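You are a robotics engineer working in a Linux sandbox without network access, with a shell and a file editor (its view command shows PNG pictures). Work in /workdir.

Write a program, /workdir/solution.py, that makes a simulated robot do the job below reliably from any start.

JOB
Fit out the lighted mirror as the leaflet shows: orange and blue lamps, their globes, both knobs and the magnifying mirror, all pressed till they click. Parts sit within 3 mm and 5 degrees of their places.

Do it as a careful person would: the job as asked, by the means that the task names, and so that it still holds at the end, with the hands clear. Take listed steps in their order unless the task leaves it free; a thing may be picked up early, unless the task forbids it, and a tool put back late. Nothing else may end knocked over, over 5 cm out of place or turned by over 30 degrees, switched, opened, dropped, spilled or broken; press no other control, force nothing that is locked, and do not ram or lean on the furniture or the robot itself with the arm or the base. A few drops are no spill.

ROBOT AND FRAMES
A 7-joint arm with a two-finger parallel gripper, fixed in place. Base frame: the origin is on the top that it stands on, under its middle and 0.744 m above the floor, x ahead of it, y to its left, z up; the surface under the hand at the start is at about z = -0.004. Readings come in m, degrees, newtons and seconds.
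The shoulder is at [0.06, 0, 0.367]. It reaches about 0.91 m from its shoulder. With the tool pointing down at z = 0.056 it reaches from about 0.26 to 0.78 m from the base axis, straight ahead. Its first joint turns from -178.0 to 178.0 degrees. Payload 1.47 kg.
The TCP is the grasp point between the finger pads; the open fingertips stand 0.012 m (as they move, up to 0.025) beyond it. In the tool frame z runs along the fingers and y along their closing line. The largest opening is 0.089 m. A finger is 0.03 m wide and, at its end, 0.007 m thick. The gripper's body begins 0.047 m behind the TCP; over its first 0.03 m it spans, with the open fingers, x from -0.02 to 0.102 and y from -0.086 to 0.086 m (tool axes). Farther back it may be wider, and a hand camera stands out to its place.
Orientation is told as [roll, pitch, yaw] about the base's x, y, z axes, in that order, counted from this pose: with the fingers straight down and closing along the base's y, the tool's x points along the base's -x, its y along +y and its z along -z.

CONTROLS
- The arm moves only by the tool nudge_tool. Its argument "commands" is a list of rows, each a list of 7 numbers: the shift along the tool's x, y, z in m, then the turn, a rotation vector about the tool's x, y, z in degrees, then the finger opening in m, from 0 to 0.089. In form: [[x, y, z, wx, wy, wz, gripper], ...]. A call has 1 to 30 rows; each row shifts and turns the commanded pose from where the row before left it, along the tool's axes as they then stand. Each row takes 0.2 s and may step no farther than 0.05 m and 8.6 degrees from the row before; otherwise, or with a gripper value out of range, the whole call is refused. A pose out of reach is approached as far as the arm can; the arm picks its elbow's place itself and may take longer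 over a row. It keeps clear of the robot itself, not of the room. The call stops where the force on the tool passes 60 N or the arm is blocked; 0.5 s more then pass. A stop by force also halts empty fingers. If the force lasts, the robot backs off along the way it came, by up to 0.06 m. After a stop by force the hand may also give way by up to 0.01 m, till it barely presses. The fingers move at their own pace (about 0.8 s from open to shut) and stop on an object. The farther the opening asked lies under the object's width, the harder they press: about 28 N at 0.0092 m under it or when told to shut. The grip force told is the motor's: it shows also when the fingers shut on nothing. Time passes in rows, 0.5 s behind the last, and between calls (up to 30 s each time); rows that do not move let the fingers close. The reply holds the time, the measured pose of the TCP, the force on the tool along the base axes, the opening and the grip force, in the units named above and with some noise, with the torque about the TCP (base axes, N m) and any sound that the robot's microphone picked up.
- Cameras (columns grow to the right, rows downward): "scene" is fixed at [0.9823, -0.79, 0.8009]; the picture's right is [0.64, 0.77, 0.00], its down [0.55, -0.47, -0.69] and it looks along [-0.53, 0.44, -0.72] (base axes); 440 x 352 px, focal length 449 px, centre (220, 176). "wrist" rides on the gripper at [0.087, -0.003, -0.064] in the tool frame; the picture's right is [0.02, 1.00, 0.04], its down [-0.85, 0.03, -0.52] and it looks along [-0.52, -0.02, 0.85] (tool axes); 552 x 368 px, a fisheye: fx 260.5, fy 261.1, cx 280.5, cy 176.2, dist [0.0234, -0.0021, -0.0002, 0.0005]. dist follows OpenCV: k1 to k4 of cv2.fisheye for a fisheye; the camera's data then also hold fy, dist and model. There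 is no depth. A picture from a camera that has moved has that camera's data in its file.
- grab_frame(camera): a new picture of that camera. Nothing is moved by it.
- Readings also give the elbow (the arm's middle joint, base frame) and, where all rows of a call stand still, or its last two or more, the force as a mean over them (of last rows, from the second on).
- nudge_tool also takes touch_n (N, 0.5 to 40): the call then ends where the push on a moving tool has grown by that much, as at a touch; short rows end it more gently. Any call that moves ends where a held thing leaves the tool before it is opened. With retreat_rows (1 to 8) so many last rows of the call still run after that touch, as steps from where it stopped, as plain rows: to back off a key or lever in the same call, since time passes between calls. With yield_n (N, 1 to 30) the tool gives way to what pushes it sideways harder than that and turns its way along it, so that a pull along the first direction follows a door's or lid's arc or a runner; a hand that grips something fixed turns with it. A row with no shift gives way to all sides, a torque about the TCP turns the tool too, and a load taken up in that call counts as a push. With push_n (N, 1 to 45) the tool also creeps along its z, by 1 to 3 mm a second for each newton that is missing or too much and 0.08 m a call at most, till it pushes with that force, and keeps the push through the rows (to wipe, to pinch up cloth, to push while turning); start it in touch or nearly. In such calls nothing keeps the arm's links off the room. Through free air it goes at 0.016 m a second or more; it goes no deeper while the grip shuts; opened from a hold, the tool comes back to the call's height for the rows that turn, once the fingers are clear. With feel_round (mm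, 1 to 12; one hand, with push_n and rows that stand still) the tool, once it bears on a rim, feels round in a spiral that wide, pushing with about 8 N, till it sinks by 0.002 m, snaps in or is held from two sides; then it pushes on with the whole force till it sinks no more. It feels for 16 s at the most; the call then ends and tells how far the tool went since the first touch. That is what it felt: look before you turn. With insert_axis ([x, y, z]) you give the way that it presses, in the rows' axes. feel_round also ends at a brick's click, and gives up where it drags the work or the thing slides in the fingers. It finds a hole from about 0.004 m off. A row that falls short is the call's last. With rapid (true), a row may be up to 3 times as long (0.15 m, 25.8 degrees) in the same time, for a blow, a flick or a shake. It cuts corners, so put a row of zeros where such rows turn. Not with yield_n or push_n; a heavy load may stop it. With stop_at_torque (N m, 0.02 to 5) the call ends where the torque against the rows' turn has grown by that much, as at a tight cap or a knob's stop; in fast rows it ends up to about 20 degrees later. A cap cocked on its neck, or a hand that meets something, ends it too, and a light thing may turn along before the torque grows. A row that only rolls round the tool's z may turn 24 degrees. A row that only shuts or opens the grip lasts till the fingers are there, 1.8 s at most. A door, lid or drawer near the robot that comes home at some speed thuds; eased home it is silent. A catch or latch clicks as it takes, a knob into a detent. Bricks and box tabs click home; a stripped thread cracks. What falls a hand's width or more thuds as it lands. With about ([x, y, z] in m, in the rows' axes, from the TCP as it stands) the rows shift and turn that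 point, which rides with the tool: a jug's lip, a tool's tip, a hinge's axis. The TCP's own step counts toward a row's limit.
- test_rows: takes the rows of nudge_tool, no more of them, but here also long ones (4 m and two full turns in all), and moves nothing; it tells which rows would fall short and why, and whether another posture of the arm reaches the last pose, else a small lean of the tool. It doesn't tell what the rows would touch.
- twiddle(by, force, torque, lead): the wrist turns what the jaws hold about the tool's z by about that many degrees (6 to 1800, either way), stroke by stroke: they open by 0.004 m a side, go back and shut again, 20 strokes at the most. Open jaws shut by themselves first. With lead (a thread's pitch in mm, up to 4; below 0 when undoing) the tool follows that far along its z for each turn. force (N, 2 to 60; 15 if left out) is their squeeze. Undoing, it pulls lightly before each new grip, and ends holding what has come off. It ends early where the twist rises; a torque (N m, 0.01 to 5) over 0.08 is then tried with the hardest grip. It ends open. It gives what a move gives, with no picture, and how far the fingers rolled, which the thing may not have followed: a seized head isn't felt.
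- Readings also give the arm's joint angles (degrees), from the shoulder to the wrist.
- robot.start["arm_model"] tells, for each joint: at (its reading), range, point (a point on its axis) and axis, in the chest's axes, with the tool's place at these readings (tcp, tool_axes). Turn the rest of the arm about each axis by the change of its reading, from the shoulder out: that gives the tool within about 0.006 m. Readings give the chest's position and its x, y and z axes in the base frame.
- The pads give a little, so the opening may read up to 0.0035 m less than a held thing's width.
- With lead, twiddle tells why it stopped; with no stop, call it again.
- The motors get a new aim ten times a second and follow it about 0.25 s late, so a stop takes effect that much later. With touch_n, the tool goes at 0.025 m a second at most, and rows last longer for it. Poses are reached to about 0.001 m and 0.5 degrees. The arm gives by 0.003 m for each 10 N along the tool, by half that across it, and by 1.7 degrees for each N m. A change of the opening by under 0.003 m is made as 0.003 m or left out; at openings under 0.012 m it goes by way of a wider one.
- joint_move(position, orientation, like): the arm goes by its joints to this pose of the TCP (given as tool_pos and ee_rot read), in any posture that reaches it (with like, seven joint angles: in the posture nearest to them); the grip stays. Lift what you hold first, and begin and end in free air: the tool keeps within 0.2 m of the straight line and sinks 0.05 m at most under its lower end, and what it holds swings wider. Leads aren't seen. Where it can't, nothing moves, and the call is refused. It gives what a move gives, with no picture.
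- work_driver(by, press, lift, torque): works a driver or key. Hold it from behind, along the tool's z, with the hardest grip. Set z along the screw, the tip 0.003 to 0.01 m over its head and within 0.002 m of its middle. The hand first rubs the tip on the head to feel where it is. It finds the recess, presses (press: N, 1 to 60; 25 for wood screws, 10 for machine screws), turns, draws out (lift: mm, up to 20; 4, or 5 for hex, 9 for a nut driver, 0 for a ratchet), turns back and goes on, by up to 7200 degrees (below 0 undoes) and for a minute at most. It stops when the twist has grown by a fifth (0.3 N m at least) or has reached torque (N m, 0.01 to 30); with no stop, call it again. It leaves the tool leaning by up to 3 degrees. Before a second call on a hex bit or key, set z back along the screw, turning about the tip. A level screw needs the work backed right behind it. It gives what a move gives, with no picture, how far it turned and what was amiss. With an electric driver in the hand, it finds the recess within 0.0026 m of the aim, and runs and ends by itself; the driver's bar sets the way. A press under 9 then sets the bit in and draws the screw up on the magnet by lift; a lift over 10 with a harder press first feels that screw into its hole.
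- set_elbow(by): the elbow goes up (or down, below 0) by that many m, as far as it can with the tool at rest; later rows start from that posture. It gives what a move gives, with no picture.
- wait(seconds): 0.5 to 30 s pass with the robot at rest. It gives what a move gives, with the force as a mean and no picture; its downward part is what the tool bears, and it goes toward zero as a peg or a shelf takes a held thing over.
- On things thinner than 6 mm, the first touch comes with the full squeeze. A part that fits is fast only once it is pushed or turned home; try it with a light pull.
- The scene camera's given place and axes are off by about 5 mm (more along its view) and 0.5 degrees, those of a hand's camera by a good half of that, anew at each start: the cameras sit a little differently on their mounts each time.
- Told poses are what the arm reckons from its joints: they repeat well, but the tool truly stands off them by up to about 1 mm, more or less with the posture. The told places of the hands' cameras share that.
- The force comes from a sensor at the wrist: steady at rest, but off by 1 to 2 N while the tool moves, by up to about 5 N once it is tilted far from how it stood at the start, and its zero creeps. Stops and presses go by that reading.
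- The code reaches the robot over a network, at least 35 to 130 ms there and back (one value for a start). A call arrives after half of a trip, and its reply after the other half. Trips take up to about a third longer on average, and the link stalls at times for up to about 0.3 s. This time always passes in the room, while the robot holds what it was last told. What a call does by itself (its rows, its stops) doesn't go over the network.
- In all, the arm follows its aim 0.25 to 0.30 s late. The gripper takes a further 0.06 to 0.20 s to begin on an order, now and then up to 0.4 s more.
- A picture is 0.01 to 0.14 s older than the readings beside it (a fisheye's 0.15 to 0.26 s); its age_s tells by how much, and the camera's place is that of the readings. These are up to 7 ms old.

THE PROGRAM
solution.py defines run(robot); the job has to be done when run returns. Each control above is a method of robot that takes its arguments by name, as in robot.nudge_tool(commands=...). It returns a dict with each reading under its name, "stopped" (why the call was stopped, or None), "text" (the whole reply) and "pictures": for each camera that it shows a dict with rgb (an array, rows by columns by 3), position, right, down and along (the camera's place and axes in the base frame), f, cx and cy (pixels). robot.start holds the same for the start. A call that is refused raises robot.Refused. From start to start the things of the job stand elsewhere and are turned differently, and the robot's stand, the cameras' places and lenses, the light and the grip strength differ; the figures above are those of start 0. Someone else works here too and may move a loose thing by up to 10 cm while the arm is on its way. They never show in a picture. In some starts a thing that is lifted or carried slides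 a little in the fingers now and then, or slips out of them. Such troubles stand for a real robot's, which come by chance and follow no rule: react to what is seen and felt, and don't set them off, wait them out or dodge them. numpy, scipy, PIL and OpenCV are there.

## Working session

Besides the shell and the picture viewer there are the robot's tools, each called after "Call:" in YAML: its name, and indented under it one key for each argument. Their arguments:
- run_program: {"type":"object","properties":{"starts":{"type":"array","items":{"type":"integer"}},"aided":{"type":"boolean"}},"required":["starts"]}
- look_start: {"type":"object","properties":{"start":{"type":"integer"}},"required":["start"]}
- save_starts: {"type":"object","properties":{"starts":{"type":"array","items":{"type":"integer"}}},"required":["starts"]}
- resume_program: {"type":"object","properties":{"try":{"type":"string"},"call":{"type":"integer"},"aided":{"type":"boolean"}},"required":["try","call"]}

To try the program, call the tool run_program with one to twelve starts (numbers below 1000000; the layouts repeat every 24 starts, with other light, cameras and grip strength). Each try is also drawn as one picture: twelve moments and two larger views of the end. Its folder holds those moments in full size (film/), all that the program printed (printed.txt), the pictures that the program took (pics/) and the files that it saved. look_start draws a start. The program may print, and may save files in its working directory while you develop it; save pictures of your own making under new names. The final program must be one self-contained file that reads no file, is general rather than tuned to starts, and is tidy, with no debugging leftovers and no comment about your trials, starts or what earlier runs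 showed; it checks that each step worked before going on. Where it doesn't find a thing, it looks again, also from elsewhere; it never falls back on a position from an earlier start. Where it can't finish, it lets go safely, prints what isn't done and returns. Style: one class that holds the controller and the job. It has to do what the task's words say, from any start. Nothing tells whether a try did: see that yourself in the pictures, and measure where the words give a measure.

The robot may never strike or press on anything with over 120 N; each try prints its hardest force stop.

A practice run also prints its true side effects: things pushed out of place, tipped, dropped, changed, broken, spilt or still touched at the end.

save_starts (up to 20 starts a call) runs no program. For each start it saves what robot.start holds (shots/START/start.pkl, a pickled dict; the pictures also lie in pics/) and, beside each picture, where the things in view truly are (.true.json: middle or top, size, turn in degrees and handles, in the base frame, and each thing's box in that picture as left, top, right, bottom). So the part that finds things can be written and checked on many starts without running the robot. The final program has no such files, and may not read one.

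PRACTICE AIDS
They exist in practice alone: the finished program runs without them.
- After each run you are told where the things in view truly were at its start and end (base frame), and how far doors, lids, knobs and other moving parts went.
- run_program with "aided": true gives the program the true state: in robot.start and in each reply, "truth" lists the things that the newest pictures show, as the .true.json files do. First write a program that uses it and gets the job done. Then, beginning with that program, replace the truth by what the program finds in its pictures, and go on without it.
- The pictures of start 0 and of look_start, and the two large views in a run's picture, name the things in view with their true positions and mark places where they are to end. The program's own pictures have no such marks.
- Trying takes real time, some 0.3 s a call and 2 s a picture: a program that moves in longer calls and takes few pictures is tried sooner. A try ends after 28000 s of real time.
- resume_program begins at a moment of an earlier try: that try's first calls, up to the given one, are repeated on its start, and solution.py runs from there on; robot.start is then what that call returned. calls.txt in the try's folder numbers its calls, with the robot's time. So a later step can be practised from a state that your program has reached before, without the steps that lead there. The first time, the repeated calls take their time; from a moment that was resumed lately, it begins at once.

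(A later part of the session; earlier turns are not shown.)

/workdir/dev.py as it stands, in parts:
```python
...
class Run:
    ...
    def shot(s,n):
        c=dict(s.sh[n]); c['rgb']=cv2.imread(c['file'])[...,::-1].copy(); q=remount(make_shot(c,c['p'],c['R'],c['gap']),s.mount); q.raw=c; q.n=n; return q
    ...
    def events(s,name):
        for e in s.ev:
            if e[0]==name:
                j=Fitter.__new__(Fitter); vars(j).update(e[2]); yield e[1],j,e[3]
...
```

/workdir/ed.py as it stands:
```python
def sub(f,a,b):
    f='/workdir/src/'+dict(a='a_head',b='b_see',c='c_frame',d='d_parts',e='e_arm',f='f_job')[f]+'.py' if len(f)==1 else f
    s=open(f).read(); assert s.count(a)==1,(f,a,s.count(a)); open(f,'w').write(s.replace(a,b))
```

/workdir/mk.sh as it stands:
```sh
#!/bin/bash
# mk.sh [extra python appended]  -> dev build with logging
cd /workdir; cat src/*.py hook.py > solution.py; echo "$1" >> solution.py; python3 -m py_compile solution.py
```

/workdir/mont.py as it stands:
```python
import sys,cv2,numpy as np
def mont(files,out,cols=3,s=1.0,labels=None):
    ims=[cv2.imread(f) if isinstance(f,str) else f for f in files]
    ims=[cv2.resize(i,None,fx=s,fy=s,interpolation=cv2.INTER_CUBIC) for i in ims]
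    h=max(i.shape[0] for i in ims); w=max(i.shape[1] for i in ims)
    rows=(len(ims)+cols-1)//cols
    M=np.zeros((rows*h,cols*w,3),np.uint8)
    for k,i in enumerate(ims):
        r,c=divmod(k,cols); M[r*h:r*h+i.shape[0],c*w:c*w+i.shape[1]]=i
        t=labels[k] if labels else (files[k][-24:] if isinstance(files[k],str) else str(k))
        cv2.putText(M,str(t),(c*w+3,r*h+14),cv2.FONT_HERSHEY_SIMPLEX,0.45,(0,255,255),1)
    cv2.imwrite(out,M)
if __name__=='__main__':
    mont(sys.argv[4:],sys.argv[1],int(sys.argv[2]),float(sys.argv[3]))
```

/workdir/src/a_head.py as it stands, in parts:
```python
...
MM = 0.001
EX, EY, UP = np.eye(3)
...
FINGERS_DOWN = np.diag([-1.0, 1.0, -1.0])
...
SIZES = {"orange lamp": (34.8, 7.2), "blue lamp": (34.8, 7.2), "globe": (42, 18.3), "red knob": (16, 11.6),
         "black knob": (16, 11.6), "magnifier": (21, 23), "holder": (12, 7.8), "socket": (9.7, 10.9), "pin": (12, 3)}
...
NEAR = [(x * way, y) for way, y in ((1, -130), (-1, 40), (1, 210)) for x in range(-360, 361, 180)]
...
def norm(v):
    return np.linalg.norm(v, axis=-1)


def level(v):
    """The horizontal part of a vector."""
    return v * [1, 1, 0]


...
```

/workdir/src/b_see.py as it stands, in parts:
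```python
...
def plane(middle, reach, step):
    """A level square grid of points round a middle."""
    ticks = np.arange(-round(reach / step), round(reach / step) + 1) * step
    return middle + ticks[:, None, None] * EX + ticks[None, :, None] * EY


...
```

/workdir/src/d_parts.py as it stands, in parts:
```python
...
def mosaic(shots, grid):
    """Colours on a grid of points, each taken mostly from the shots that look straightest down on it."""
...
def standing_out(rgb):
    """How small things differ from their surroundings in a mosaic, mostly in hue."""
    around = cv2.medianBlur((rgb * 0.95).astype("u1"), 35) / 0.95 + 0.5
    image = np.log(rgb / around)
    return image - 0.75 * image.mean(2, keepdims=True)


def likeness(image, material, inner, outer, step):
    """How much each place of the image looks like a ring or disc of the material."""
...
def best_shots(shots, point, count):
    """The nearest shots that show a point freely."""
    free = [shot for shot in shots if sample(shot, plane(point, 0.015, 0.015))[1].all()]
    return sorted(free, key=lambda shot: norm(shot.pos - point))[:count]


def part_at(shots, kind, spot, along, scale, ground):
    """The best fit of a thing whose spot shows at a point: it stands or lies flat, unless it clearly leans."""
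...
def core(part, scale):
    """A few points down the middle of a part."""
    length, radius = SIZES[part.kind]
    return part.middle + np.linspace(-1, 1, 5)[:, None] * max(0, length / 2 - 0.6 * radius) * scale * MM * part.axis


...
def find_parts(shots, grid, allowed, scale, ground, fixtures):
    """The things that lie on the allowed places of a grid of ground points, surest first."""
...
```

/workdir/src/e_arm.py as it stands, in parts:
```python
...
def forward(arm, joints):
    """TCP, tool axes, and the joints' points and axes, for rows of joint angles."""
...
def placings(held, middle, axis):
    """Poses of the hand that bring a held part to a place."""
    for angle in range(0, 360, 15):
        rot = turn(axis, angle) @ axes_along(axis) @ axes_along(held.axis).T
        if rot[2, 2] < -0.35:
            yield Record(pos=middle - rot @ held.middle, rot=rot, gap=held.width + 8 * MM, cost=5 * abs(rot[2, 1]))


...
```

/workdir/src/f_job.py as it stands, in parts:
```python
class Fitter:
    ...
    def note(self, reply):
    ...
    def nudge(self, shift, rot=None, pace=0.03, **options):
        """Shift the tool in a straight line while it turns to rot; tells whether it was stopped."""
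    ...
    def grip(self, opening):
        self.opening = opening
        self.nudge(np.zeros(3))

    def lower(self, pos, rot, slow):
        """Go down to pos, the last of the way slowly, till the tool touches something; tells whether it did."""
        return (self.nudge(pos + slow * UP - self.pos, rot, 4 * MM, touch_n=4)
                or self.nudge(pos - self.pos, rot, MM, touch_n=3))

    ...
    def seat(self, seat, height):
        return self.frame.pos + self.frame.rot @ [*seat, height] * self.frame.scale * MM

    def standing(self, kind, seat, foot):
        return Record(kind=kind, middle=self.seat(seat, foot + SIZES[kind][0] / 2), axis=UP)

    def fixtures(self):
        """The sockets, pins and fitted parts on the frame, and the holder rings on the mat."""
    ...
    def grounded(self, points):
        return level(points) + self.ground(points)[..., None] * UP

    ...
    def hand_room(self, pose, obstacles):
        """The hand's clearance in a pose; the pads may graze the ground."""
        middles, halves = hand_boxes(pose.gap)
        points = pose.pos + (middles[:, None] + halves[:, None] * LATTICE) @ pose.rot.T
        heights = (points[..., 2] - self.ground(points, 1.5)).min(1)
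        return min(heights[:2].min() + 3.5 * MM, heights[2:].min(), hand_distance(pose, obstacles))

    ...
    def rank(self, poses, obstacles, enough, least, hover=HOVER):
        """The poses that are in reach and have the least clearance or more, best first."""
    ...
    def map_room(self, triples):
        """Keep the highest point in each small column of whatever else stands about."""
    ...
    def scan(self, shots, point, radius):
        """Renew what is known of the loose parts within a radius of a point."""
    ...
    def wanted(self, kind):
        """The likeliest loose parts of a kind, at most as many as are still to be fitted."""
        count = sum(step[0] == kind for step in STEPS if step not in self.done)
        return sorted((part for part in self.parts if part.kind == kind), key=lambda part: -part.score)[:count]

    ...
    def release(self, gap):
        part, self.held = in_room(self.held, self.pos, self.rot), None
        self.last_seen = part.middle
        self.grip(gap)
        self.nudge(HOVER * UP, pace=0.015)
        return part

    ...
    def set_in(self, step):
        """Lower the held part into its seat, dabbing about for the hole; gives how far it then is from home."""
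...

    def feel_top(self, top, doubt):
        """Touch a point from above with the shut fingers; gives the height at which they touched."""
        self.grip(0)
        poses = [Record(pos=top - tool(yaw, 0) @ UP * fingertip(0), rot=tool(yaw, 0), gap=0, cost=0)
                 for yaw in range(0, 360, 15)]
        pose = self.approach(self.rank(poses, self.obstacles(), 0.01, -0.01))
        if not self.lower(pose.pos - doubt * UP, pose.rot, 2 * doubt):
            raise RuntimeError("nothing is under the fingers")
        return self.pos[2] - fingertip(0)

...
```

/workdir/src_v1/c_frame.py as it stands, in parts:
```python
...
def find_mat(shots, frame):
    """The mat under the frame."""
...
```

```bash
cd /workdir && sed -n 1570,1600p runs/028_start18/log.txt | cut -c1-170; echo ....; sed -n 2345,2412p runs/028_start18/log.txt | grep -v "^ *[0-9]* *[0-9]* *\. \|shot\|approach" | cut -c1-170
```

```text
 926 1993    > look_at [ 474.3 -294.4   22.7] 0.28 []
 927 1994     . nudge [ 529.9 -390.7  114.9] F [ 0.1 -0.5 -0.3] g88.8   
 927 1995     > approach [pose[ 529.6 -266.   215.2] yaw-150 pitch-18 roll0 gap89 cost5.2 room20.0..155]
 928 1996      . joint [ 529.4 -266.4  215.4] F [-0.3  0.3  0.2] g88.8 [-22  27  -1  97 -15  65 -46]  
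 928 1996     < approach pose[ 529.6 -266.   215.2] yaw-150 pitch-18 roll0 gap89 cost5.2 room20.0
 930 1997     shot 930
 930 1997    < look_at [shot930]
 930 1998    fit fit_frame [-0.2  0.   0. ] 0.0deg s0.93
 930 1998   > pick [globe, [106, 24.2], 2]
 930 1998    > locate globe
 930 1998     > look_at [ 350.5 -649.     8.3] 0.18 [[0, 0.11], [-0.05, -0.055]]
 930 1998      > approach [pose[ 341.8 -594.   119.9] yaw-150 pitch-18 roll0 gap89 cost5.3 room20.0..68]
 931 2000       . joint [ 340.9 -593.8  119.6] F [-0.5  0.6 -0.3] g88.8 [-57  51  -2  75 -19  54 -77]  
 931 2000      < approach pose[ 341.8 -594.   119.9] yaw-150 pitch-18 roll0 gap89 cost5.3 room20.0
 933 2002      shot 933
 934 2003      . nudge [ 376.5 -652.7  119.5] F [-0.3  0.  -0.4] g88.8    out of reach, approached as far as the arm can: row 3 (row 3: the arm is stretched; short by 0.0
 936 2004      shot 936
 937 2005      . nudge [ 326.2 -666.2  119.6] F [-0.1  0.4 -0.3] g88.8   
 939 2007      shot 939
 939 2007     < look_at [shot933, shot936, shot939]
 939 2007     > scan [shot933, shot936, shot939] [ 350.5 -649.     8.3] 0.11
 939 2012        globe@[ 354.2 -648.9    8.3] ax[ 21 -98   0] s0.79 l0.00
 939 2012    < locate [globe@[ 354.2 -648.9    8.3] ax[ 21 -98   0] s0.79 l0.00, [shot933, shot936, shot939]]
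 939 2012   ! pick there is no room for the fingers
 939 2012   > recover [globe, [106, 24.2], 2]
 940 2016    . nudge [ 326.4 -667.   129.4] F [ 0.   0.4 -0.4] g88.8   
 940 2016   > check_frame
 940 2016    > look_at [ 474.1 -294.4   22.7] 0.28 []
 940 2017     > approach [pose[ 529.3 -265.9  215.2] yaw-150 pitch-18 roll0 gap89 cost5.4 room20.0..155]
 941 2018      . joint [ 427.6 -466.2  172.8] F [0.  0.4 0. ] g88.8 [-42  36  -4  91 -16  56 -66]  
 942 2020      . joint [ 529.  -267.3  214.9] F [ 0.   0.2 -0.3] g88.8 [-24  28   0  97 -16  66 -45]  
....
1426 2951     > look_at [ 133.2 -706.    -9.9] 0.26 [[0, 0.11], [-0.05, -0.055]]
1435 2967     > look_at [ 653.5 -830.4   -9.9] 0.26 [[0, 0.11], [-0.05, -0.055]]
1446 2985     > look_at [ 407.8 -866.5   -9.9] 0.26 [[0, 0.11], [-0.05, -0.055]]
1457 3004    ! locate no red knob is to be found
1457 3004   ! pick no red knob is to be found
1457 3004   > recover [red knob, [-18.8, -90.5], 0]
1458 3008   > check_frame
1458 3008    > look_at [ 474.3 -294.5   22.7] 0.28 []
1462 3013    fit fit_frame [-0.3 -0.2  0. ] 0.1deg s0.92
1462 3013   > pick [red knob, [-18.8, -90.5], 0]
1462 3013    > locate red knob
1462 3013     > look_at [428.5 -54.8   6. ] 0.18 [[0, 0.11], [-0.05, -0.055]]
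1471 3026        red knob@[428.6 -54.8   6. ] ax[  0   0 100] s0.94 l0.00
1471 3026        magnifier@[408.3  -2.9   8.5] ax[  0   0 100] s0.93 l0.00
```

```bash
cd /workdir && awk '/> locate red knob/{f=1} f' runs/028_start18/log.txt | head -330 | grep -v "^ *[0-9]* *[0-9]* *\. \|shot \|approach\|look_at" | cut -c1-170 | head -60
```

```text
1201 2546    > locate red knob
1210 2556     > scan [shot1204, shot1207, shot1210] [428.  -54.1   6. ] 0.11
1210 2559        magnifier@[408.4  -2.3   8.5] ax[  0   0 100] s0.93 l0.00
1219 2571     > scan [shot1213, shot1216, shot1219] [447.8 219.5  -2. ] 0.11
1229 2586     > scan [shot1223, shot1226, shot1229] [428.  -54.1  -2. ] 0.2
1229 2590        black knob@[466.5 117.1  -2. ] ax[  0   0 100] s0.94 l0.00
1229 2590        red knob@[428.5 -54.2   6. ] ax[  0   0 100] s0.93 l0.00
1229 2590        magnifier@[408.1  -3.2   8.5] ax[  0   0 100] s0.91 l0.00
1239 2603     > scan [shot1233, shot1236, shot1239] [ 434.8 -194.3   22.7] 0.2
1239 2608        red knob@[428.4 -54.3   6. ] ax[  0   0 100] s0.94 l0.00
1239 2608        black knob@[389.8 -20.8   7.3] ax[-50  82 -26] s0.86 l0.00
1249 2621     > scan [shot1243, shot1246, shot1249] [ 409.  -123.3   -2. ] 0.2
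1249 2626        red knob@[428.7 -54.2   6. ] ax[  0   0 100] s0.94 l0.00
1249 2626        black knob@[393.3 -22.5   6.5] ax[ 54 -78  32] s0.87 l0.00
1249 2626        magnifier@[407.7  -3.6   8.5] ax[  0   0 100] s0.79 l0.00
1258 2639     > scan [shot1252, shot1255, shot1258] [ 435.  -300.2   22.7] 0.2
1267 2662     > scan [shot1261, shot1264, shot1267] [576.1 -98.8  -2. ] 0.2
1267 2665        red knob@[428. -54.   6.] ax[  0   0 100] s0.94 l0.00
1267 2665        magnifier@[408.2  -2.7   8.5] ax[  0   0 100] s0.88 l0.00
1277 2678     > scan [shot1271, shot1274, shot1277] [ 602.1 -275.7   -2. ] 0.2
1288 2696     > scan [shot1282, shot1285, shot1288] [ 242.  -147.9   -9.9] 0.2
1297 2711     > scan [shot1291, shot1294, shot1297] [ 267.9 -324.8   -9.9] 0.2
1307 2730     > scan [shot1301, shot1304, shot1307] [383.   53.6  -9.9] 0.2
1307 2735        red knob@[428.8 -55.    6. ] ax[  0   0 100] s0.94 l0.00
1307 2735        black knob@[466.8 117.3  -2. ] ax[  0   0 100] s0.90 l0.00
1307 2735        magnifier@[408.7  -2.    8.5] ax[  0   0 100] s0.87 l0.00
1317 2750     > scan [shot1311, shot1314, shot1317] [ 461.  -477.1   -2. ] 0.2
1327 2775     > scan [shot1321, shot1324, shot1327] [550.1  78.1  -9.9] 0.2
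1327 2783        black knob@[466.7 117.   -2. ] ax[  0   0 100] s0.94 l0.00
1327 2783        red knob@[428.5 -54.8   6. ] ax[  0   0 100] s0.94 l0.00
1327 2783        globe@[404.6  -3.1  16. ] ax[-22 -56  80] s0.84 l0.00
1337 2798     > scan [shot1331, shot1334, shot1337] [216.   29.   -9.9] 0.2
1348 2813     > scan [shot1342, shot1345, shot1348] [ 628.1 -452.6   -9.9] 0.2
1358 2831     > scan [shot1352, shot1355, shot1358] [ 293.9 -501.7   -9.9] 0.2
1370 2852     > scan [shot1364, shot1367, shot1370] [ 29.2   1.6 115. ] 0.2
1383 2873     > scan [shot1377, shot1380, shot1383] [ 487.  -654.    -9.9] 0.2
1394 2888     > scan [shot1388, shot1391, shot1394] [491.7 270.4  -9.9] 0.2
1394 2894        black knob@[467.1 117.7  -2. ] ax[  0   0 100] s0.94 l0.00
1394 2894        red knob@[451.4 213.1   1.6] ax[  0 100   0] s0.86 l0.00
1394 2894        red knob@[444.5 256.6   1.6] ax[-15  99   0] s0.85 l0.00
1403 2906     > scan [shot1397, shot1400, shot1403] [246.  234.3  -9.9] 0.2
1415 2925     > scan [shot1409, shot1412, shot1415] [ 654.1 -629.5   -9.9] 0.2
1426 2944     > scan [shot1420, shot1423, shot1426] [ 319.9 -678.6   -9.9] 0.2
1435 2964     > scan [shot1429, shot1432, shot1435] [ 133.2 -706.    -9.9] 0.2
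1446 2982     > scan [shot1440, shot1443, shot1446] [ 653.5 -830.4   -9.9] 0.2
1457 2999     > scan [shot1451, shot1454, shot1457] [ 407.8 -866.5   -9.9] 0.2
1457 3004    ! locate no red knob is to be found
1457 3004   ! pick no red knob is to be found
1457 3004   > recover [red knob, [-18.8, -90.5], 0]
```

```bash
cd /workdir && cat dbg.py; cat > t31.py <<'EOF'
from dev import *
r=Run('028_start18')
for k,j,a in r.events('scan'):
    if k in (1210,1471):
        S=[r.shot(i) for i in a[0]]; point=a[1]; grid=j.grounded(plane(point,.14,1.5*MM))
        rgb=mosaic(S,grid+7*MM*UP); image=standing_out(rgb); hues=-np.diff(np.log(cv2.GaussianBlur(rgb,(0,0),2)))
        like=likeness(image,'red',0,11,1.5/j.frame.scale); p=np.unravel_index(like.argmax(),like.shape); print(k,like[p],grid[p],hues[p],len(best_shots(S,grid[p],4)))
        print(part_at(best_shots(S,grid[p],4),'red knob',grid[p],8,j.frame.scale,j.ground))
        print([ (np.round(c*1e3)) for c in j.cloud if norm(level(c-point))<.03])
        if k==1210: cv2.imwrite('v/a.png',np.hstack([s.raw['rgb'][...,::-1] for s in S]))
EOF
python3 t31.py
```

```text
"""dbg.py RUN:CALL:x,y ... : fits near a place in a logged scan, drawn"""
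import dev
from dev import *
fp=dev.fit_part; rows=[]
for arg in sys.argv[1:]:
    n,k0,c=arg.split(':'); c=np.array([*map(float,c.split(',')),0])*MM; r=Run(n); print(arg)
    def f(sh,kind,m,ax,sc,shifts,turns=()):
        p=fp(sh,kind,m,ax,sc,shifts,turns)
        if norm(level(m-c))<.025 and p.score>.45: print('  ',kind,(m*1e3).round(),ax.round(1),'->',(p.middle*1e3).round(1),p.axis,'%.2f'%p.score,len(sh),len(turns))
        return p
    dev.fit_part=f
    for k,j,a in r.events('scan'):
        if k==int(k0):
            S=[r.shot(i) for i in a[0]]; F=[p for p in j.scan(S,a[1],a[2]) if norm(level(p.middle-c))<.025]; sc=j.frame.scale; g=j.grounded(c)+.008*UP; V=(best_shots(S,g,3)+S)[:3]
            p=F[0] if F else Record(kind='globe',middle=g,axis=UP)
            rows.append(np.hstack([draw(s,edges_of(p.kind),p.middle-p.axis*SIZES[p.kind][0]/2*sc*MM,axes_along(p.axis),sc,.033,200,g,bool(F)) for s in V]))
rows+=[rows[0]*0]*(len(rows)%2)
cv2.imwrite('v/a.png',np.vstack([np.hstack(rows[i:i+2]) for i in range(0,len(rows),2)]))
1210 0.5641871913245784 [ 0.52 -0.18  0.02] [0.32 0.29] 1
namespace(kind='red knob', middle=array([ 0.51, -0.19,  0.03]), axis=array([0., 0., 1.]), score=np.float64(0.5029796419960147))
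[]
1471 0.74776719757953 [ 0.43 -0.06 -0.  ] [1.12 0.11] 3
namespace(kind='red knob', middle=array([ 0.43, -0.05,  0.01]), axis=array([0., 0., 1.]), score=np.float64(0.9350646354485637))
[]
```

View /workdir/v/a.png

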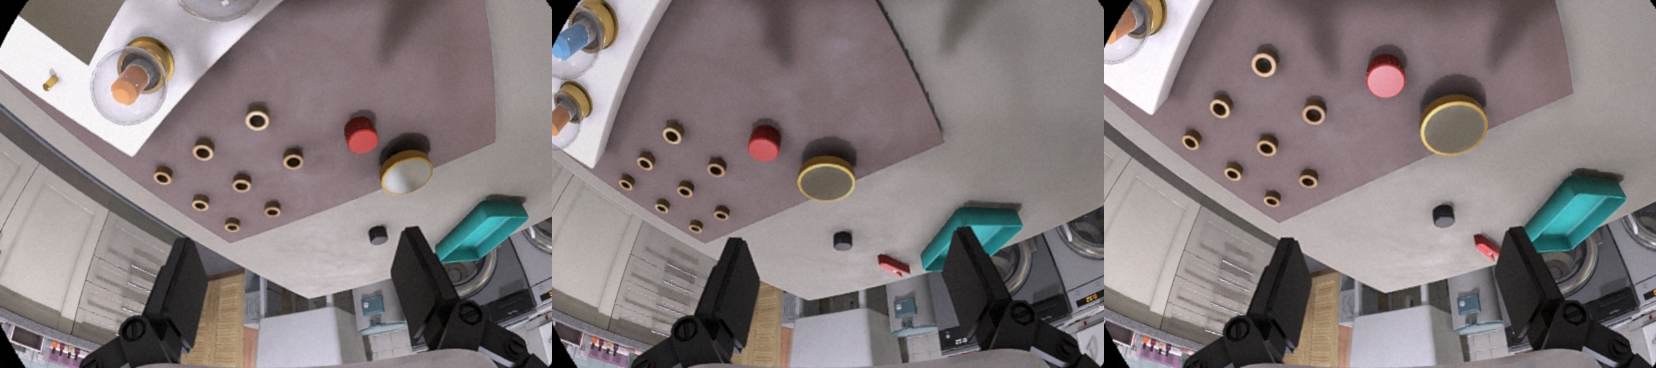

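```bash
cd /workdir && cat > t31.py <<'EOF'
from dev import *
r=Run('028_start18')
for k,j,a in r.events('scan'):
    if k in (1210,):
        S=[r.shot(i) for i in a[0]]; point=a[1]; grid=j.grounded(plane(point,.14,1.5*MM))
        rgb=mosaic(S,grid+7*MM*UP); image=standing_out(rgb); hues=-np.diff(np.log(cv2.GaussianBlur(rgb,(0,0),2)))
        like=likeness(image,'red',0,11,1.5/j.frame.scale); like[norm(level(grid-point))>.02]=-1; p=np.unravel_index(like.argmax(),like.shape); print(k,like[p],grid[p],hues[p],rgb[p],image[p],len(best_shots(S,grid[p],4)))
        print(part_at(best_shots(S,grid[p],4),'red knob',grid[p],8,j.frame.scale,j.ground))
        print([norm(level(q.middle-grid[p])).round(3) for q in j.fixtures()][-8:])
EOF
python3 t31.py; python3 dbg.py 028_start18:1210:428,-54
```

```text
1210 0.4286867411307942 [ 0.43 -0.06 -0.  ] [ 0.51 -0.05] [210.57 137.51 147.33] [ 0.23 -0.04 -0.01] 3
namespace(kind='red knob', middle=array([ 0.43, -0.05,  0.01]), axis=array([0., 0., 1.]), score=np.float64(0.9330958699158445))
[np.float64(0.168), np.float64(0.118), np.float64(0.073), np.float64(0.161), np.float64(0.108), np.float64(0.055), np.float64(0.167), np.float64(0.117)]
028_start18:1210:428,-54
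   globe [429. -51.  19.] [0. 0. 1.] -> [430.5 -51.3  18.9] [0. 0. 1.] 0.47 3 0
   globe [430. -51.  19.] [0. 0. 1.] -> [431.4 -51.8  19.9] [0.18 0.01 0.98] 0.49 3 2
```

```bash
cd /workdir && cp -r src src_v2 && cat > mc.py <<'EOF'
from dev import *
rng=np.random.default_rng(0)
def sim(mode,sig,slope=1.6,w=2,cl=.5,width=.4):
    N=[]
    for t in range(300):
        h=np.r_[rng.normal(0,sig,2)+[.5,0],rng.normal(-.4,.7)]
        places=plane(np.zeros(3),4.5,.3)[:,:,None]+np.linspace(-2,2,11)[:,None]*UP
        odds=np.exp(-norm(places)/1.2)
        for n in range(1,25):
            m=odds.sum(2)
            if mode>1: m=cv2.GaussianBlur(m,(0,0),1.3)
            aim=places[:,:,5].reshape(-1,3)[m.argmax()]
            p=aim+np.r_[rng.normal(0,.3,2),0]; d=norm(level(p-h))
            if d<cl: break
            z=h[2]-slope*max(0,w-d)+rng.normal(0,.3); p=p+np.r_[rng.normal(0,.12,2),0]
            off=norm(level(places-p))
            if mode==0: odds*=1-.97*np.exp(-(off/.9)**4)
            else: odds*=(.02+(off/.7).clip(max=1)**4)/(1+((z-places[...,2]+1.6*(2-off).clip(0))/width)**2)
        N.append(n)
    N=np.array(N); return '%.1f/%d%%'%(N.mean(),100*(N>=24).mean())
for sig in (.6,1,2):
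    print(sig,[sim(m,sig) for m in (0,1,2)],'w.6',sim(2,sig,width=.6),'flat',[sim(m,sig,slope=0,cl=.9) for m in (0,2)],'other',sim(2,sig,slope=1,w=1.5))
EOF
python3 mc.py; python3 ins.py 028_start18 | cut -c1-150 | head -50
```

```text
0.6 ['11.2/34%', '3.9/0%', '3.9/0%'] w.6 3.9/0% flat ['2.7/0%', '5.5/15%'] other 9.3/27%
1 ['11.8/32%', '5.1/0%', '5.0/0%'] w.6 5.2/0% flat ['5.0/0%', '8.3/23%'] other 12.0/34%
2 ['18.1/60%', '9.2/4%', '8.5/4%'] w.6 8.6/2% flat ['12.6/28%', '14.0/39%'] other 16.1/49%
028_start18
222 orang p65 r0 true[ 0.3  0.  -0.9] tilt2 n1 z 4.1 end [-0.4 -0.5  4.1]  
268 orange lamp ! set_in no clear pose is in reach
277 orang p-47 r0 true[ 0.2 -0.1 -0.8] tilt1 n1 z 2.1 end [-0.2 -0.1  2.1]  
318 orang p64 r0 true[ 0.4  0.2 -1.9] tilt0 n5 z 9.5 10.8 9.7 9.6 end [0.1 0.1 3.6]  
377 orang p-47 r0 true[-0.3 -0.  -0.5] tilt1 n1 z 1.4 end [ 0.5 -0.6  1.4]  
451 blue  p65 r0 true[ 0.  -0.3 -1.5] tilt0 n1 z 3.8 end [-0.3  0.   3.8]  
528 blue  p65 r0 true[ 0.9  0.3 -0.4] tilt1 n3 z 4.4 4.4 4.2 end [ 0.3 -0.   4.2]  
583 blue  p64 r0 true[-0.4  0.1 -1.3] tilt2 n1 z 3.3 end [-0.7  0.1  3.3]  
628 blue  p65 r0 true[-0.2 -0.2 -1.2] tilt1 n9 z 5.0 5.0 4.9 8.7 end [-2.5 -0.   2.2]  
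697 globe p0 r0 true[-0.4 -0.2 -0.2] tilt0 n1 z 1.7 end [0.2 0.3 1.7]  
706 globe p0 r0 true[-0.8  0.  -0.3] tilt1 n1 z -0.2 end [-0.5  0.5 -0.2]  
713 globe p0 r0 true[-0.6 -0.1  0.2] tilt1 n1 z 1.2 end [-0.2  0.3  1.2]  
753 globe p0 r0 true[-0.3  0.  -0.3] tilt0 n1 z 0.2 end [-1.1  0.4  0.2]  
761 globe p0 r0 true[ 0.5 -0.2 -0.1] tilt0 n0 z end   
768 globe p0 r0 true[-0.1  0.1 -0.1] tilt0 n1 z 1.7 end [-0.4  0.6  1.7]  
812 globe p-14 r0 true[-0.9  0.4 -0.4] tilt0 n1 z -0.4 end [ 0.4 -0.2 -0.4]  
822 globe p-14 r0 true[-0.1 -0.1  0.7] tilt2 n1 z -0.5 end [ 0.7 -0.3 -0.5]  
829 globe p-14 r0 true[-1.4 -0.2 -0.1] tilt0 n0 z end   
836 globe p-14 r0 true[-0.6 -0.3  0.6] tilt0 n1 z 0.7 end [ 0.4 -0.7  0.7]  
878 globe p-25 r0 true[-0.7  0.2 -0.7] tilt1 n1 z 0.1 end [ 1.  -0.4  0.1]  
888 globe p-24 r0 true[-0.1 -0.1  0.3] tilt0 n0 z end   
895 globe p-25 r0 true[-0.1  0.4  0. ] tilt1 n1 z -0.2 end [ 0.7 -0.1 -0.2]  
902 globe p-25 r0 true[ 0.  -0.2  0.4] tilt0 n0 z end   
909 globe p-25 r0 true[-0.5  0.2  0.1] tilt0 n1 z 1.4 end [ 0.2 -0.5  1.4]  
962 globe p0 r0 true[ 0.3  0.4 -0.6] tilt0 n0 z end   
971 globe p0 r0 true[ 0.1 -0.1 -0.4] tilt1 n0 z end   
978 globe p0 r0 true[-0.4  0.4  0.1] tilt3 n1 z 1.3 end [0.8 0.1 1.3]  
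1016 globe p0 r0  n1 z 0.1 end [0.6 0.1 0.1]  
1025 globe p0 r0  n1 z 1.5 end [0.5 0.2 1.5]  
1067 globe p14 r0 true[ 1.  -0.1  1.3] tilt0 n0 z end   
1076 globe p14 r0 true[0.  0.4 1.8] tilt1 n0 z end   
1172 globe p64 r0 true[ 0.4  0.2 -0.8] tilt6 n2 z 9.3 2.3 end [0.4 0.3 2.3]  
1480 red k p-15 r0  n1 z 1.6 end [ 0.1 -0.5  1.6]  
1523 black p0 r0  n0 z end   
1643 magni p0 r0  n1 z 1.5 end [ 0.  -0.4  1.5]  
```

```bash
cd /workdir && cat > mc.py <<'EOF'
from dev import *
rng=np.random.default_rng(0)
def sim(sig,slope=1.6,w=2,cl=.5,width=.5,W=(0,1.2,2),blur=0):
    N=[]
    for t in range(150):
        h=np.r_[rng.normal(0,sig,2)+[.5,0],rng.normal(-.4,.7)]
        places=plane(np.zeros(3),4.5,.3).reshape(-1,3)
        rims,bevels=np.array(list(product(np.linspace(-2,2,11),W))).T[...,None]
        odds=np.exp(-(norm(places)+abs(rims))/1.2)
        for n in range(1,25):
            m=odds.sum(0)
            if blur: m=cv2.GaussianBlur(m.reshape(31,31),(0,0),blur)
            aim=places[m.argmax()]
            p=aim+np.r_[rng.normal(0,.3,2),0]; d=norm(level(p-h))
            if d<cl: break
            z=h[2]-slope*max(0,w-d)+rng.normal(0,.3); p=p+np.r_[rng.normal(0,.12,2),0]
            off=norm(level(places-p))
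            odds=odds*(.02+(off/.7).clip(max=1)**4)/(1+((z-rims+1.6*(bevels-off).clip(0))/width)**2)
        N.append(n)
    N=np.array(N); return '%.1f/%d%%'%(N.mean(),100*(N>=24).mean())
for k in (dict(),dict(blur=1.3),dict(W=(0,1,1.5,2)),dict(W=(0,1,1.5,2),blur=1.3,width=.8)):
  print(k)
  for sig in (.6,1,2):
    print(' ',sig,sim(sig,**k),'flat',sim(sig,slope=0,cl=.9,**k),'other',sim(sig,slope=1,w=1.5,**k))
EOF
python3 mc.py; grep -n "> set_in .black" -A45 runs/028_start18/log.txt | cut -c1-150 | grep -v "shot\|approach"
```

```text
{}
  0.6 3.8/0% flat 2.8/0% other 5.3/0%
  1 5.3/0% flat 6.9/4% other 8.0/4%
  2 11.7/15% flat 16.0/46% other 15.1/38%
{'blur': 1.3}
  0.6 4.3/0% flat 2.5/0% other 5.5/3%
  1 5.2/0% flat 5.3/2% other 7.9/4%
  2 12.1/22% flat 13.2/32% other 16.0/36%
{'W': (0, 1, 1.5, 2)}
  0.6 3.9/0% flat 3.2/0% other 5.1/1%
  1 5.4/0% flat 6.4/7% other 7.3/6%
  2 12.4/25% flat 14.4/40% other 15.7/42%
{'W': (0, 1, 1.5, 2), 'blur': 1.3, 'width': 0.8}
  0.6 4.0/0% flat 2.3/0% other 6.7/9%
  1 5.3/0% flat 4.4/0% other 9.3/14%
  2 10.9/13% flat 12.7/28% other 15.1/31%
2507:1523 3114     > set_in [black knob, [-81.4, -90.4], 0]
2508-1523 3114      > hover_over [black knob, [-81.4, -90.4], 0]
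2510-1524 3117        . joint [589.4 -88.3  81.1] F [ 0.3 -0.3 -0.7] g22.8 [ -9  35   0 112   0  32 -31]  
2511-1525 3119        . joint [ 575.8 -359.8  101.4] F [ 0.2 -0.2 -0.6] g22.8 [-34  47   0  86   0  46 -35]  
2512-1526 3121        . joint [ 574.2 -361.6  101.3] F [ 0.2 -0.2 -0.7] g22.8 [-34  47   0  86   0  46 -35]  
2515-1528 3123       fit fit_frame [ 0.  -0.3  0. ] 0.0deg s0.89
2516-1528 3123      < hover_over pose[ 574.4 -361.4   51.6] yaw-180 pitch0 roll0 gap31 cost0.3 room7.8
2517-1529 3126      . nudge [ 574.2 -361.3   67.4] F [ 0.3 -0.3 -0.5] g22.8   
2518-1530 3129      . nudge [ 574.3 -361.6   58.9] F [ 0.3 -0.4 -0.7] g22.8   
2519-1531 3134      . nudge [ 574.9 -362.    51.5] F [-1.9  0.8  6.2] g22.8   
2520-1531 3134     < set_in 0.001221
2521-1531 3134    < find_catch [black knob, [-81.4, -90.4], 0]
2522-1532 3136    . nudge [ 574.6 -361.7   51.4] F [ 0.2 -0.2 -0.6] g32.0   
2523-1533 3137    . nudge [ 574.1 -361.6   97.4] F [-0.1 -0.3 -0.8] g32.0   
2524-1533 3137    > press [black knob, [-81.4, -90.4], 0]
2525-1533 3137     > feel_top [ 574.6 -361.4   38.6] 0.005
2526-1534 3138      . nudge [ 574.5 -361.6   97.8] F [ 0.1 -0.2 -0.6] g0.0   
2528-1535 3139       . joint [ 574.1 -361.3  112.5] F [ 0.4 -0.3 -0.8] g0.0 [-34  46   0  86   0  47 -35]  
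2530-1536 3141      . nudge [ 574.5 -361.6   68.2] F [ 0.2 -0.3 -0.6] g0.0   
2531-1537 3144      . nudge [ 575.2 -362.    64.8] F [ 0.2 -0.3  0.1] g0.0   STOP
2532-1537 3144     < feel_top 0.0405
2533-1538 3146     . nudge [ 574.7 -361.5   64.6] F [ 0.3 -0.5  4.8] g0.0   
2534-1539 3149     . nudge [ 574.1 -361.4   64.3] F [ 0.5 -0.6  8.1] g0.0   
2535-1540 3151     . nudge [ 573.8 -361.4   64.1] F [ 0.5 -0.5 12.7] g0.0   
2536-1541 3154     . nudge [ 573.9 -361.5   63. ] F [ 2.2 -1.3 15.5] g0.0    heard: snap
2537-1542 3155     . nudge [ 571.6 -359.6   87. ] F [ 0.2 -0.5 -0.4] g0.0   
2538-1542 3155    < press True
2539-1542 3155   < fasten [black knob, [-81.4, -90.4], 0]
2540-1542 3155  > fit_next
2541-1542 3155   > check_frame
2542-1542 3155    > look_at [ 474.  -294.5   22.7] 0.28 []
2543-1543 3156     . nudge [ 571.6 -359.6   87.1] F [ 0.3 -0.3 -0.8] g88.8   
2545-1544 3158      . joint [ 535.1 -297.2  215.5] F [ 0.3  0.7 -0.9] g88.4 [-27  36  -1  83  -7  76 -25]  
2549-1546 3160    fit fit_frame [-0.1 -0.1  0. ] 0.1deg s0.93
2550-1546 3160   > pick [magnifier, [58.4, -94.8], 0]
2551-1546 3160    > locate magnifier
2552-1546 3160     > look_at [ 575.1 -362.    22.7] 0.26 [[0, 0.11], [-0.05, -0.055]]
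```

```bash
cd /workdir && cat > e1.py <<'EOF'
from ed import sub
# travel: fallback for refused joint moves
sub('f','''        if spare < -8 * MM:
            raise RuntimeError("no way is clear")
        for pos, rot, joints in zip(*forward(self.arm, route)[:2], route):
            if norm(pos - self.pos) > 2 * MM or abs(joints - self.joints).max() > 3:
                angles = Rotation.from_matrix(rot @ FINGERS_DOWN).as_euler("xyz", degrees=True)
                self.note(self.robot.joint_move(position=pos.tolist(), orientation=angles.tolist(),
                                                like=joints.tolist()))
                if self.stopped:
                    raise RuntimeError(f"the arm was stopped: {self.stopped}")
''','''        return spare > -8 * MM and all(self.swing(joints) for joints in route[1:])
''')
sub('f','''    def travel(self, goal):
        """Go to a planned pose's hover by the lowest clear way."""
''','''    def swing(self, joints):
        """Move by the joints, or along the same way in short shifts if that is refused; tells whether it got there."""
        *between, (pos, rot) = zip(*forward(self.arm, np.linspace(self.joints, joints, 4)[1:])[:2])
        if norm(pos - self.pos) < 2 * MM and abs(joints - self.joints).max() < 3:
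            return True
        try:
            angles = Rotation.from_matrix(rot @ FINGERS_DOWN).as_euler("xyz", degrees=True)
            self.note(self.robot.joint_move(position=pos.tolist(), orientation=angles.tolist(), like=joints.tolist()))
        except self.robot.Refused:
            for stop, stop_rot in between + [(pos, rot)]:
                if self.nudge(stop - self.pos, stop_rot) or norm(stop - self.pos) > 0.01:
                    break
        if self.stopped:
            raise RuntimeError(f"the arm was stopped: {self.stopped}")
        return norm(pos - self.pos) < 0.01

    def travel(self, goal):
        """Go to a planned pose's hover by the lowest clear way; tells whether the arm got there."""
''')
sub('f','''            try:
                self.travel(pose)
                return pose
            except self.robot.Refused:
                self.misses.append(pose)
''','''            if self.travel(pose):
                return pose
            self.misses.append(pose)
''')
# mat from the sweep
sub('f','''        self.mat = find_mat([triple[0] for triple in triples], self.frame)
        self.map_room(triples)
        for spot in NEAR:''','''        self.map_room(triples)
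        for spot in NEAR:''')
sub('f','''        self.scan(sum(triples[3:], []), self.seat((0, 50), 0), 0.55)
''','''        self.mat = find_mat([triple[0] for triple in triples], self.frame)
        self.map_room(triples)
        self.scan(sum(triples[3:], []), self.seat((0, 50), 0), 0.55)
''')
sub('c',"* UP, 0.1, 0.007)","* UP, 0.077, 0.007)")
# known parts are fitted again
sub('f','''        found = find_parts(shots, grid, allowed, self.frame.scale, self.ground, self.fixtures())
        self.parts = found + [part for part in self.parts if norm(level(part.middle - point)) > radius / 2
''','''        known = [part for part in self.parts if norm(level(part.middle - point)) <= radius / 2]
        found = find_parts(shots, grid, allowed, known, self.frame.scale, self.ground, self.fixtures())
        self.parts = found + [part for part in self.parts if norm(level(part.middle - point)) > radius / 2
''')
sub('d','''def find_parts(shots, grid, allowed, scale, ground, fixtures):
    """The things that lie on the allowed places of a grid of ground points, surest first."""''','''def find_parts(shots, grid, allowed, known, scale, ground, fixtures):
    """The things that lie where known parts were or on the allowed points of a ground grid, surest first."""''')
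sub('d','''        duds = 0
        for peak in sorted(map(tuple, peaks), key=lambda peak: -like[peak]):
            explained = any(part.score > 0.75 and norm(level(core(part, scale) - grid[peak])).min()
                            < 0.8 * SIZES[part.kind][1] * MM for part in fits)
            views = [] if explained or duds > 7 else best_shots(shots, grid[peak], 4)
            if len(views) > 1:
                part = part_at(views, kind, grid[peak], along, scale, ground)
''','''        spots = [part.middle + (along - SIZES[kind][0] / 2) * MM * part.axis for part in known if part.kind == kind]
        duds = 0
        for spot in spots + [grid[peak] for peak in sorted(map(tuple, peaks), key=lambda peak: -like[peak])]:
            explained = any(part.score > 0.75 and norm(level(core(part, scale) - spot)).min()
                            < 0.8 * SIZES[part.kind][1] * MM for part in fits)
            views = [] if explained or duds > 7 else best_shots(shots, spot, 4)
            if len(views) > 1:
                part = part_at(views, kind, spot, along, scale, ground)
''')
sub('a','("red knob", "red", 0, 11, 8, 0.45, 0.76)','("red knob", "red", 0, 11, 8, 0.4, 0.76)')
sub('f','''            parts = [part for part in self.wanted(kind) if all(norm(part.middle - spot) > 0.01 for spot in checked)]
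''','''            parts = [part for part in self.wanted(kind) if sum(norm(part.middle - at) < 0.01 for at in checked) < 2]
''')
# insertion: shut pads must clear the socket
sub('f','''        return self.rank(placings(held, self.standing(*step).middle + 1.3 * MM * UP, UP), obstacles, 6 * MM, least)
''','''        """Ranked poses that put a held part into its seat, with room for the fingers both shut and opened."""
        poses = [pose for pose in placings(held, self.standing(*step).middle + 1.3 * MM * UP, UP)
                 if self.hand_room(Record(pos=pose.pos + 2 * MM * UP, rot=pose.rot, gap=held.width), obstacles) > least]
        return self.rank(poses, obstacles, 6 * MM, least)
''')
sub('f','''        places = plane(home, 4.5 * MM, 0.3 * MM).reshape(-1, 3)
        odds = np.exp(-norm(places - home) / (1.2 * MM))
        self.clicked = False
        for _ in range(24):
            aim = places[odds.argmax()]
            if not self.lower(aim + (rim - 2.5 * MM) * UP, rot, 7 * MM) or self.pos[2] < home[2] + rim - 1.5 * MM:
                self.nudge((home[2] - 4 * MM - self.pos[2]) * UP, pace=1.2 * MM, touch_n=10)
            proud = self.pos[2] - home[2]
            if proud < 4.2 * MM or self.clicked:
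                return proud
            odds *= 1 - 0.97 * np.exp(-(norm(level(places - self.pos)) / (0.9 * MM)) ** 4)
''','''        places = plane(home, 4.5 * MM, 0.3 * MM).reshape(-1, 3)
        # The odds of each place of the hole, for each rise of its rim and width of its bevel, in mm.
        rises, bevels = np.array(list(product(np.linspace(-2, 2, 11), (0, 1.2, 2)))).T[..., None]
        odds = np.exp(-(norm(places - home) / MM + abs(rises)) / 1.2)
        self.clicked = False
        for _ in range(24):
            aim = places[odds.sum(0).argmax()]
            if not self.lower(aim + (rim - 2.5 * MM) * UP, rot, 7 * MM) or self.pos[2] < home[2] + rim - 1.5 * MM:
                self.nudge((home[2] - 6 * MM - self.pos[2]) * UP, pace=1.2 * MM, touch_n=10)
            proud = self.pos[2] - home[2]
            if proud < 0.55 * rim or self.clicked:
                return proud
            off = norm(level(places - self.pos)) / MM
            misfit = (proud - rim) / MM - rises + 1.6 * (bevels - off).clip(0)
            odds = odds * (0.02 + (off / 0.7).clip(0, 1) ** 4) / (1 + 4 * misfit ** 2)
''')
# guarded lift
sub('f','''        weight = self.force[2]
        self.grip(0)
''','''        self.grip(0)
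''')
sub('f','''        self.nudge(12 * MM * UP, pace=3 * MM)
        if self.force[2] < weight - 3:
            self.nudge(-11 * MM * UP, pace=2 * MM)
            self.release(opening)
            return False
''','''        return self.lift()

    def lift(self):
        """Lift the held part, or let go of it if it holds fast; tells whether it came."""
        self.nudge(12 * MM * UP, pace=3 * MM)
        if self.force[2] < self.free_force[2] - 3:
            self.nudge(-11 * MM * UP, pace=2 * MM)
            self.release(self.held.width + 9 * MM)
            return False
''')
sub('f','''        """Go down to a part, pinch it and lift it. One that holds fast is left there; tells whether it came."""''','''        """Go down to a part, pinch it and lift it; tells whether it came."""''')
sub('f','''            if self.travel(pose):
                return pose
''','''            if self.travel(pose):
                self.free_force = self.force
                return pose
''')
sub('f','''        self.last_seen = self.pos

''','''        self.last_seen, self.free_force = self.pos, self.force

''')
EOF
python3 e1.py; grep -n "def find_catch" -B2 -A70 src/f_job.py | head -5
```

```text
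426-        raise RuntimeError("the part doesn't go into its seat")
427-
428:    def find_catch(self, steps):
429-        """Set the held part into that of these seats where its catch bears, which shows in its standing higher."""
430-        heights = {}
```

```bash
cd /workdir && cat > e2.py <<'EOF'
from ed import sub
s=open('src/f_job.py').read()
a=s.index('        heights = {}\n'); b=s.index('    def feel_top')
s=s[:a]+'''        heights, step = {}, steps[0]
        while True:
            again, heights[step] = step in heights, self.set_in(step)
            untried = [other for other in steps if other not in heights]
            best = untried[0] if untried and np.ptp([*heights.values()]) < 0.8 * MM else max(heights, key=heights.get)
            if self.clicked or again or best == step or not self.lift():
                return step
            step = best

'''+s[b:]
open('src/f_job.py','w').write(s)
sub('f','''        return self.lift()

    def lift(self):
        """Lift the held part, or let go of it if it holds fast; tells whether it came."""
        self.nudge(12 * MM * UP, pace=3 * MM)
        if self.force[2] < self.free_force[2] - 3:
            self.nudge(-11 * MM * UP, pace=2 * MM)
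            self.release(self.held.width + 9 * MM)
            return False
''','''        if not self.lift():
            self.release(opening)
        return bool(self.held)

    def lift(self):
        """Lift the held part unless it holds fast; tells whether it came."""
        weight = min(self.force[2], self.free_force[2])
        self.nudge(12 * MM * UP, pace=3 * MM)
        if self.force[2] < weight - 3:
            self.nudge(-11 * MM * UP, pace=2 * MM)
            return False
''')
EOF
python3 e2.py && ./mk.sh
```

```text
(no output)
```

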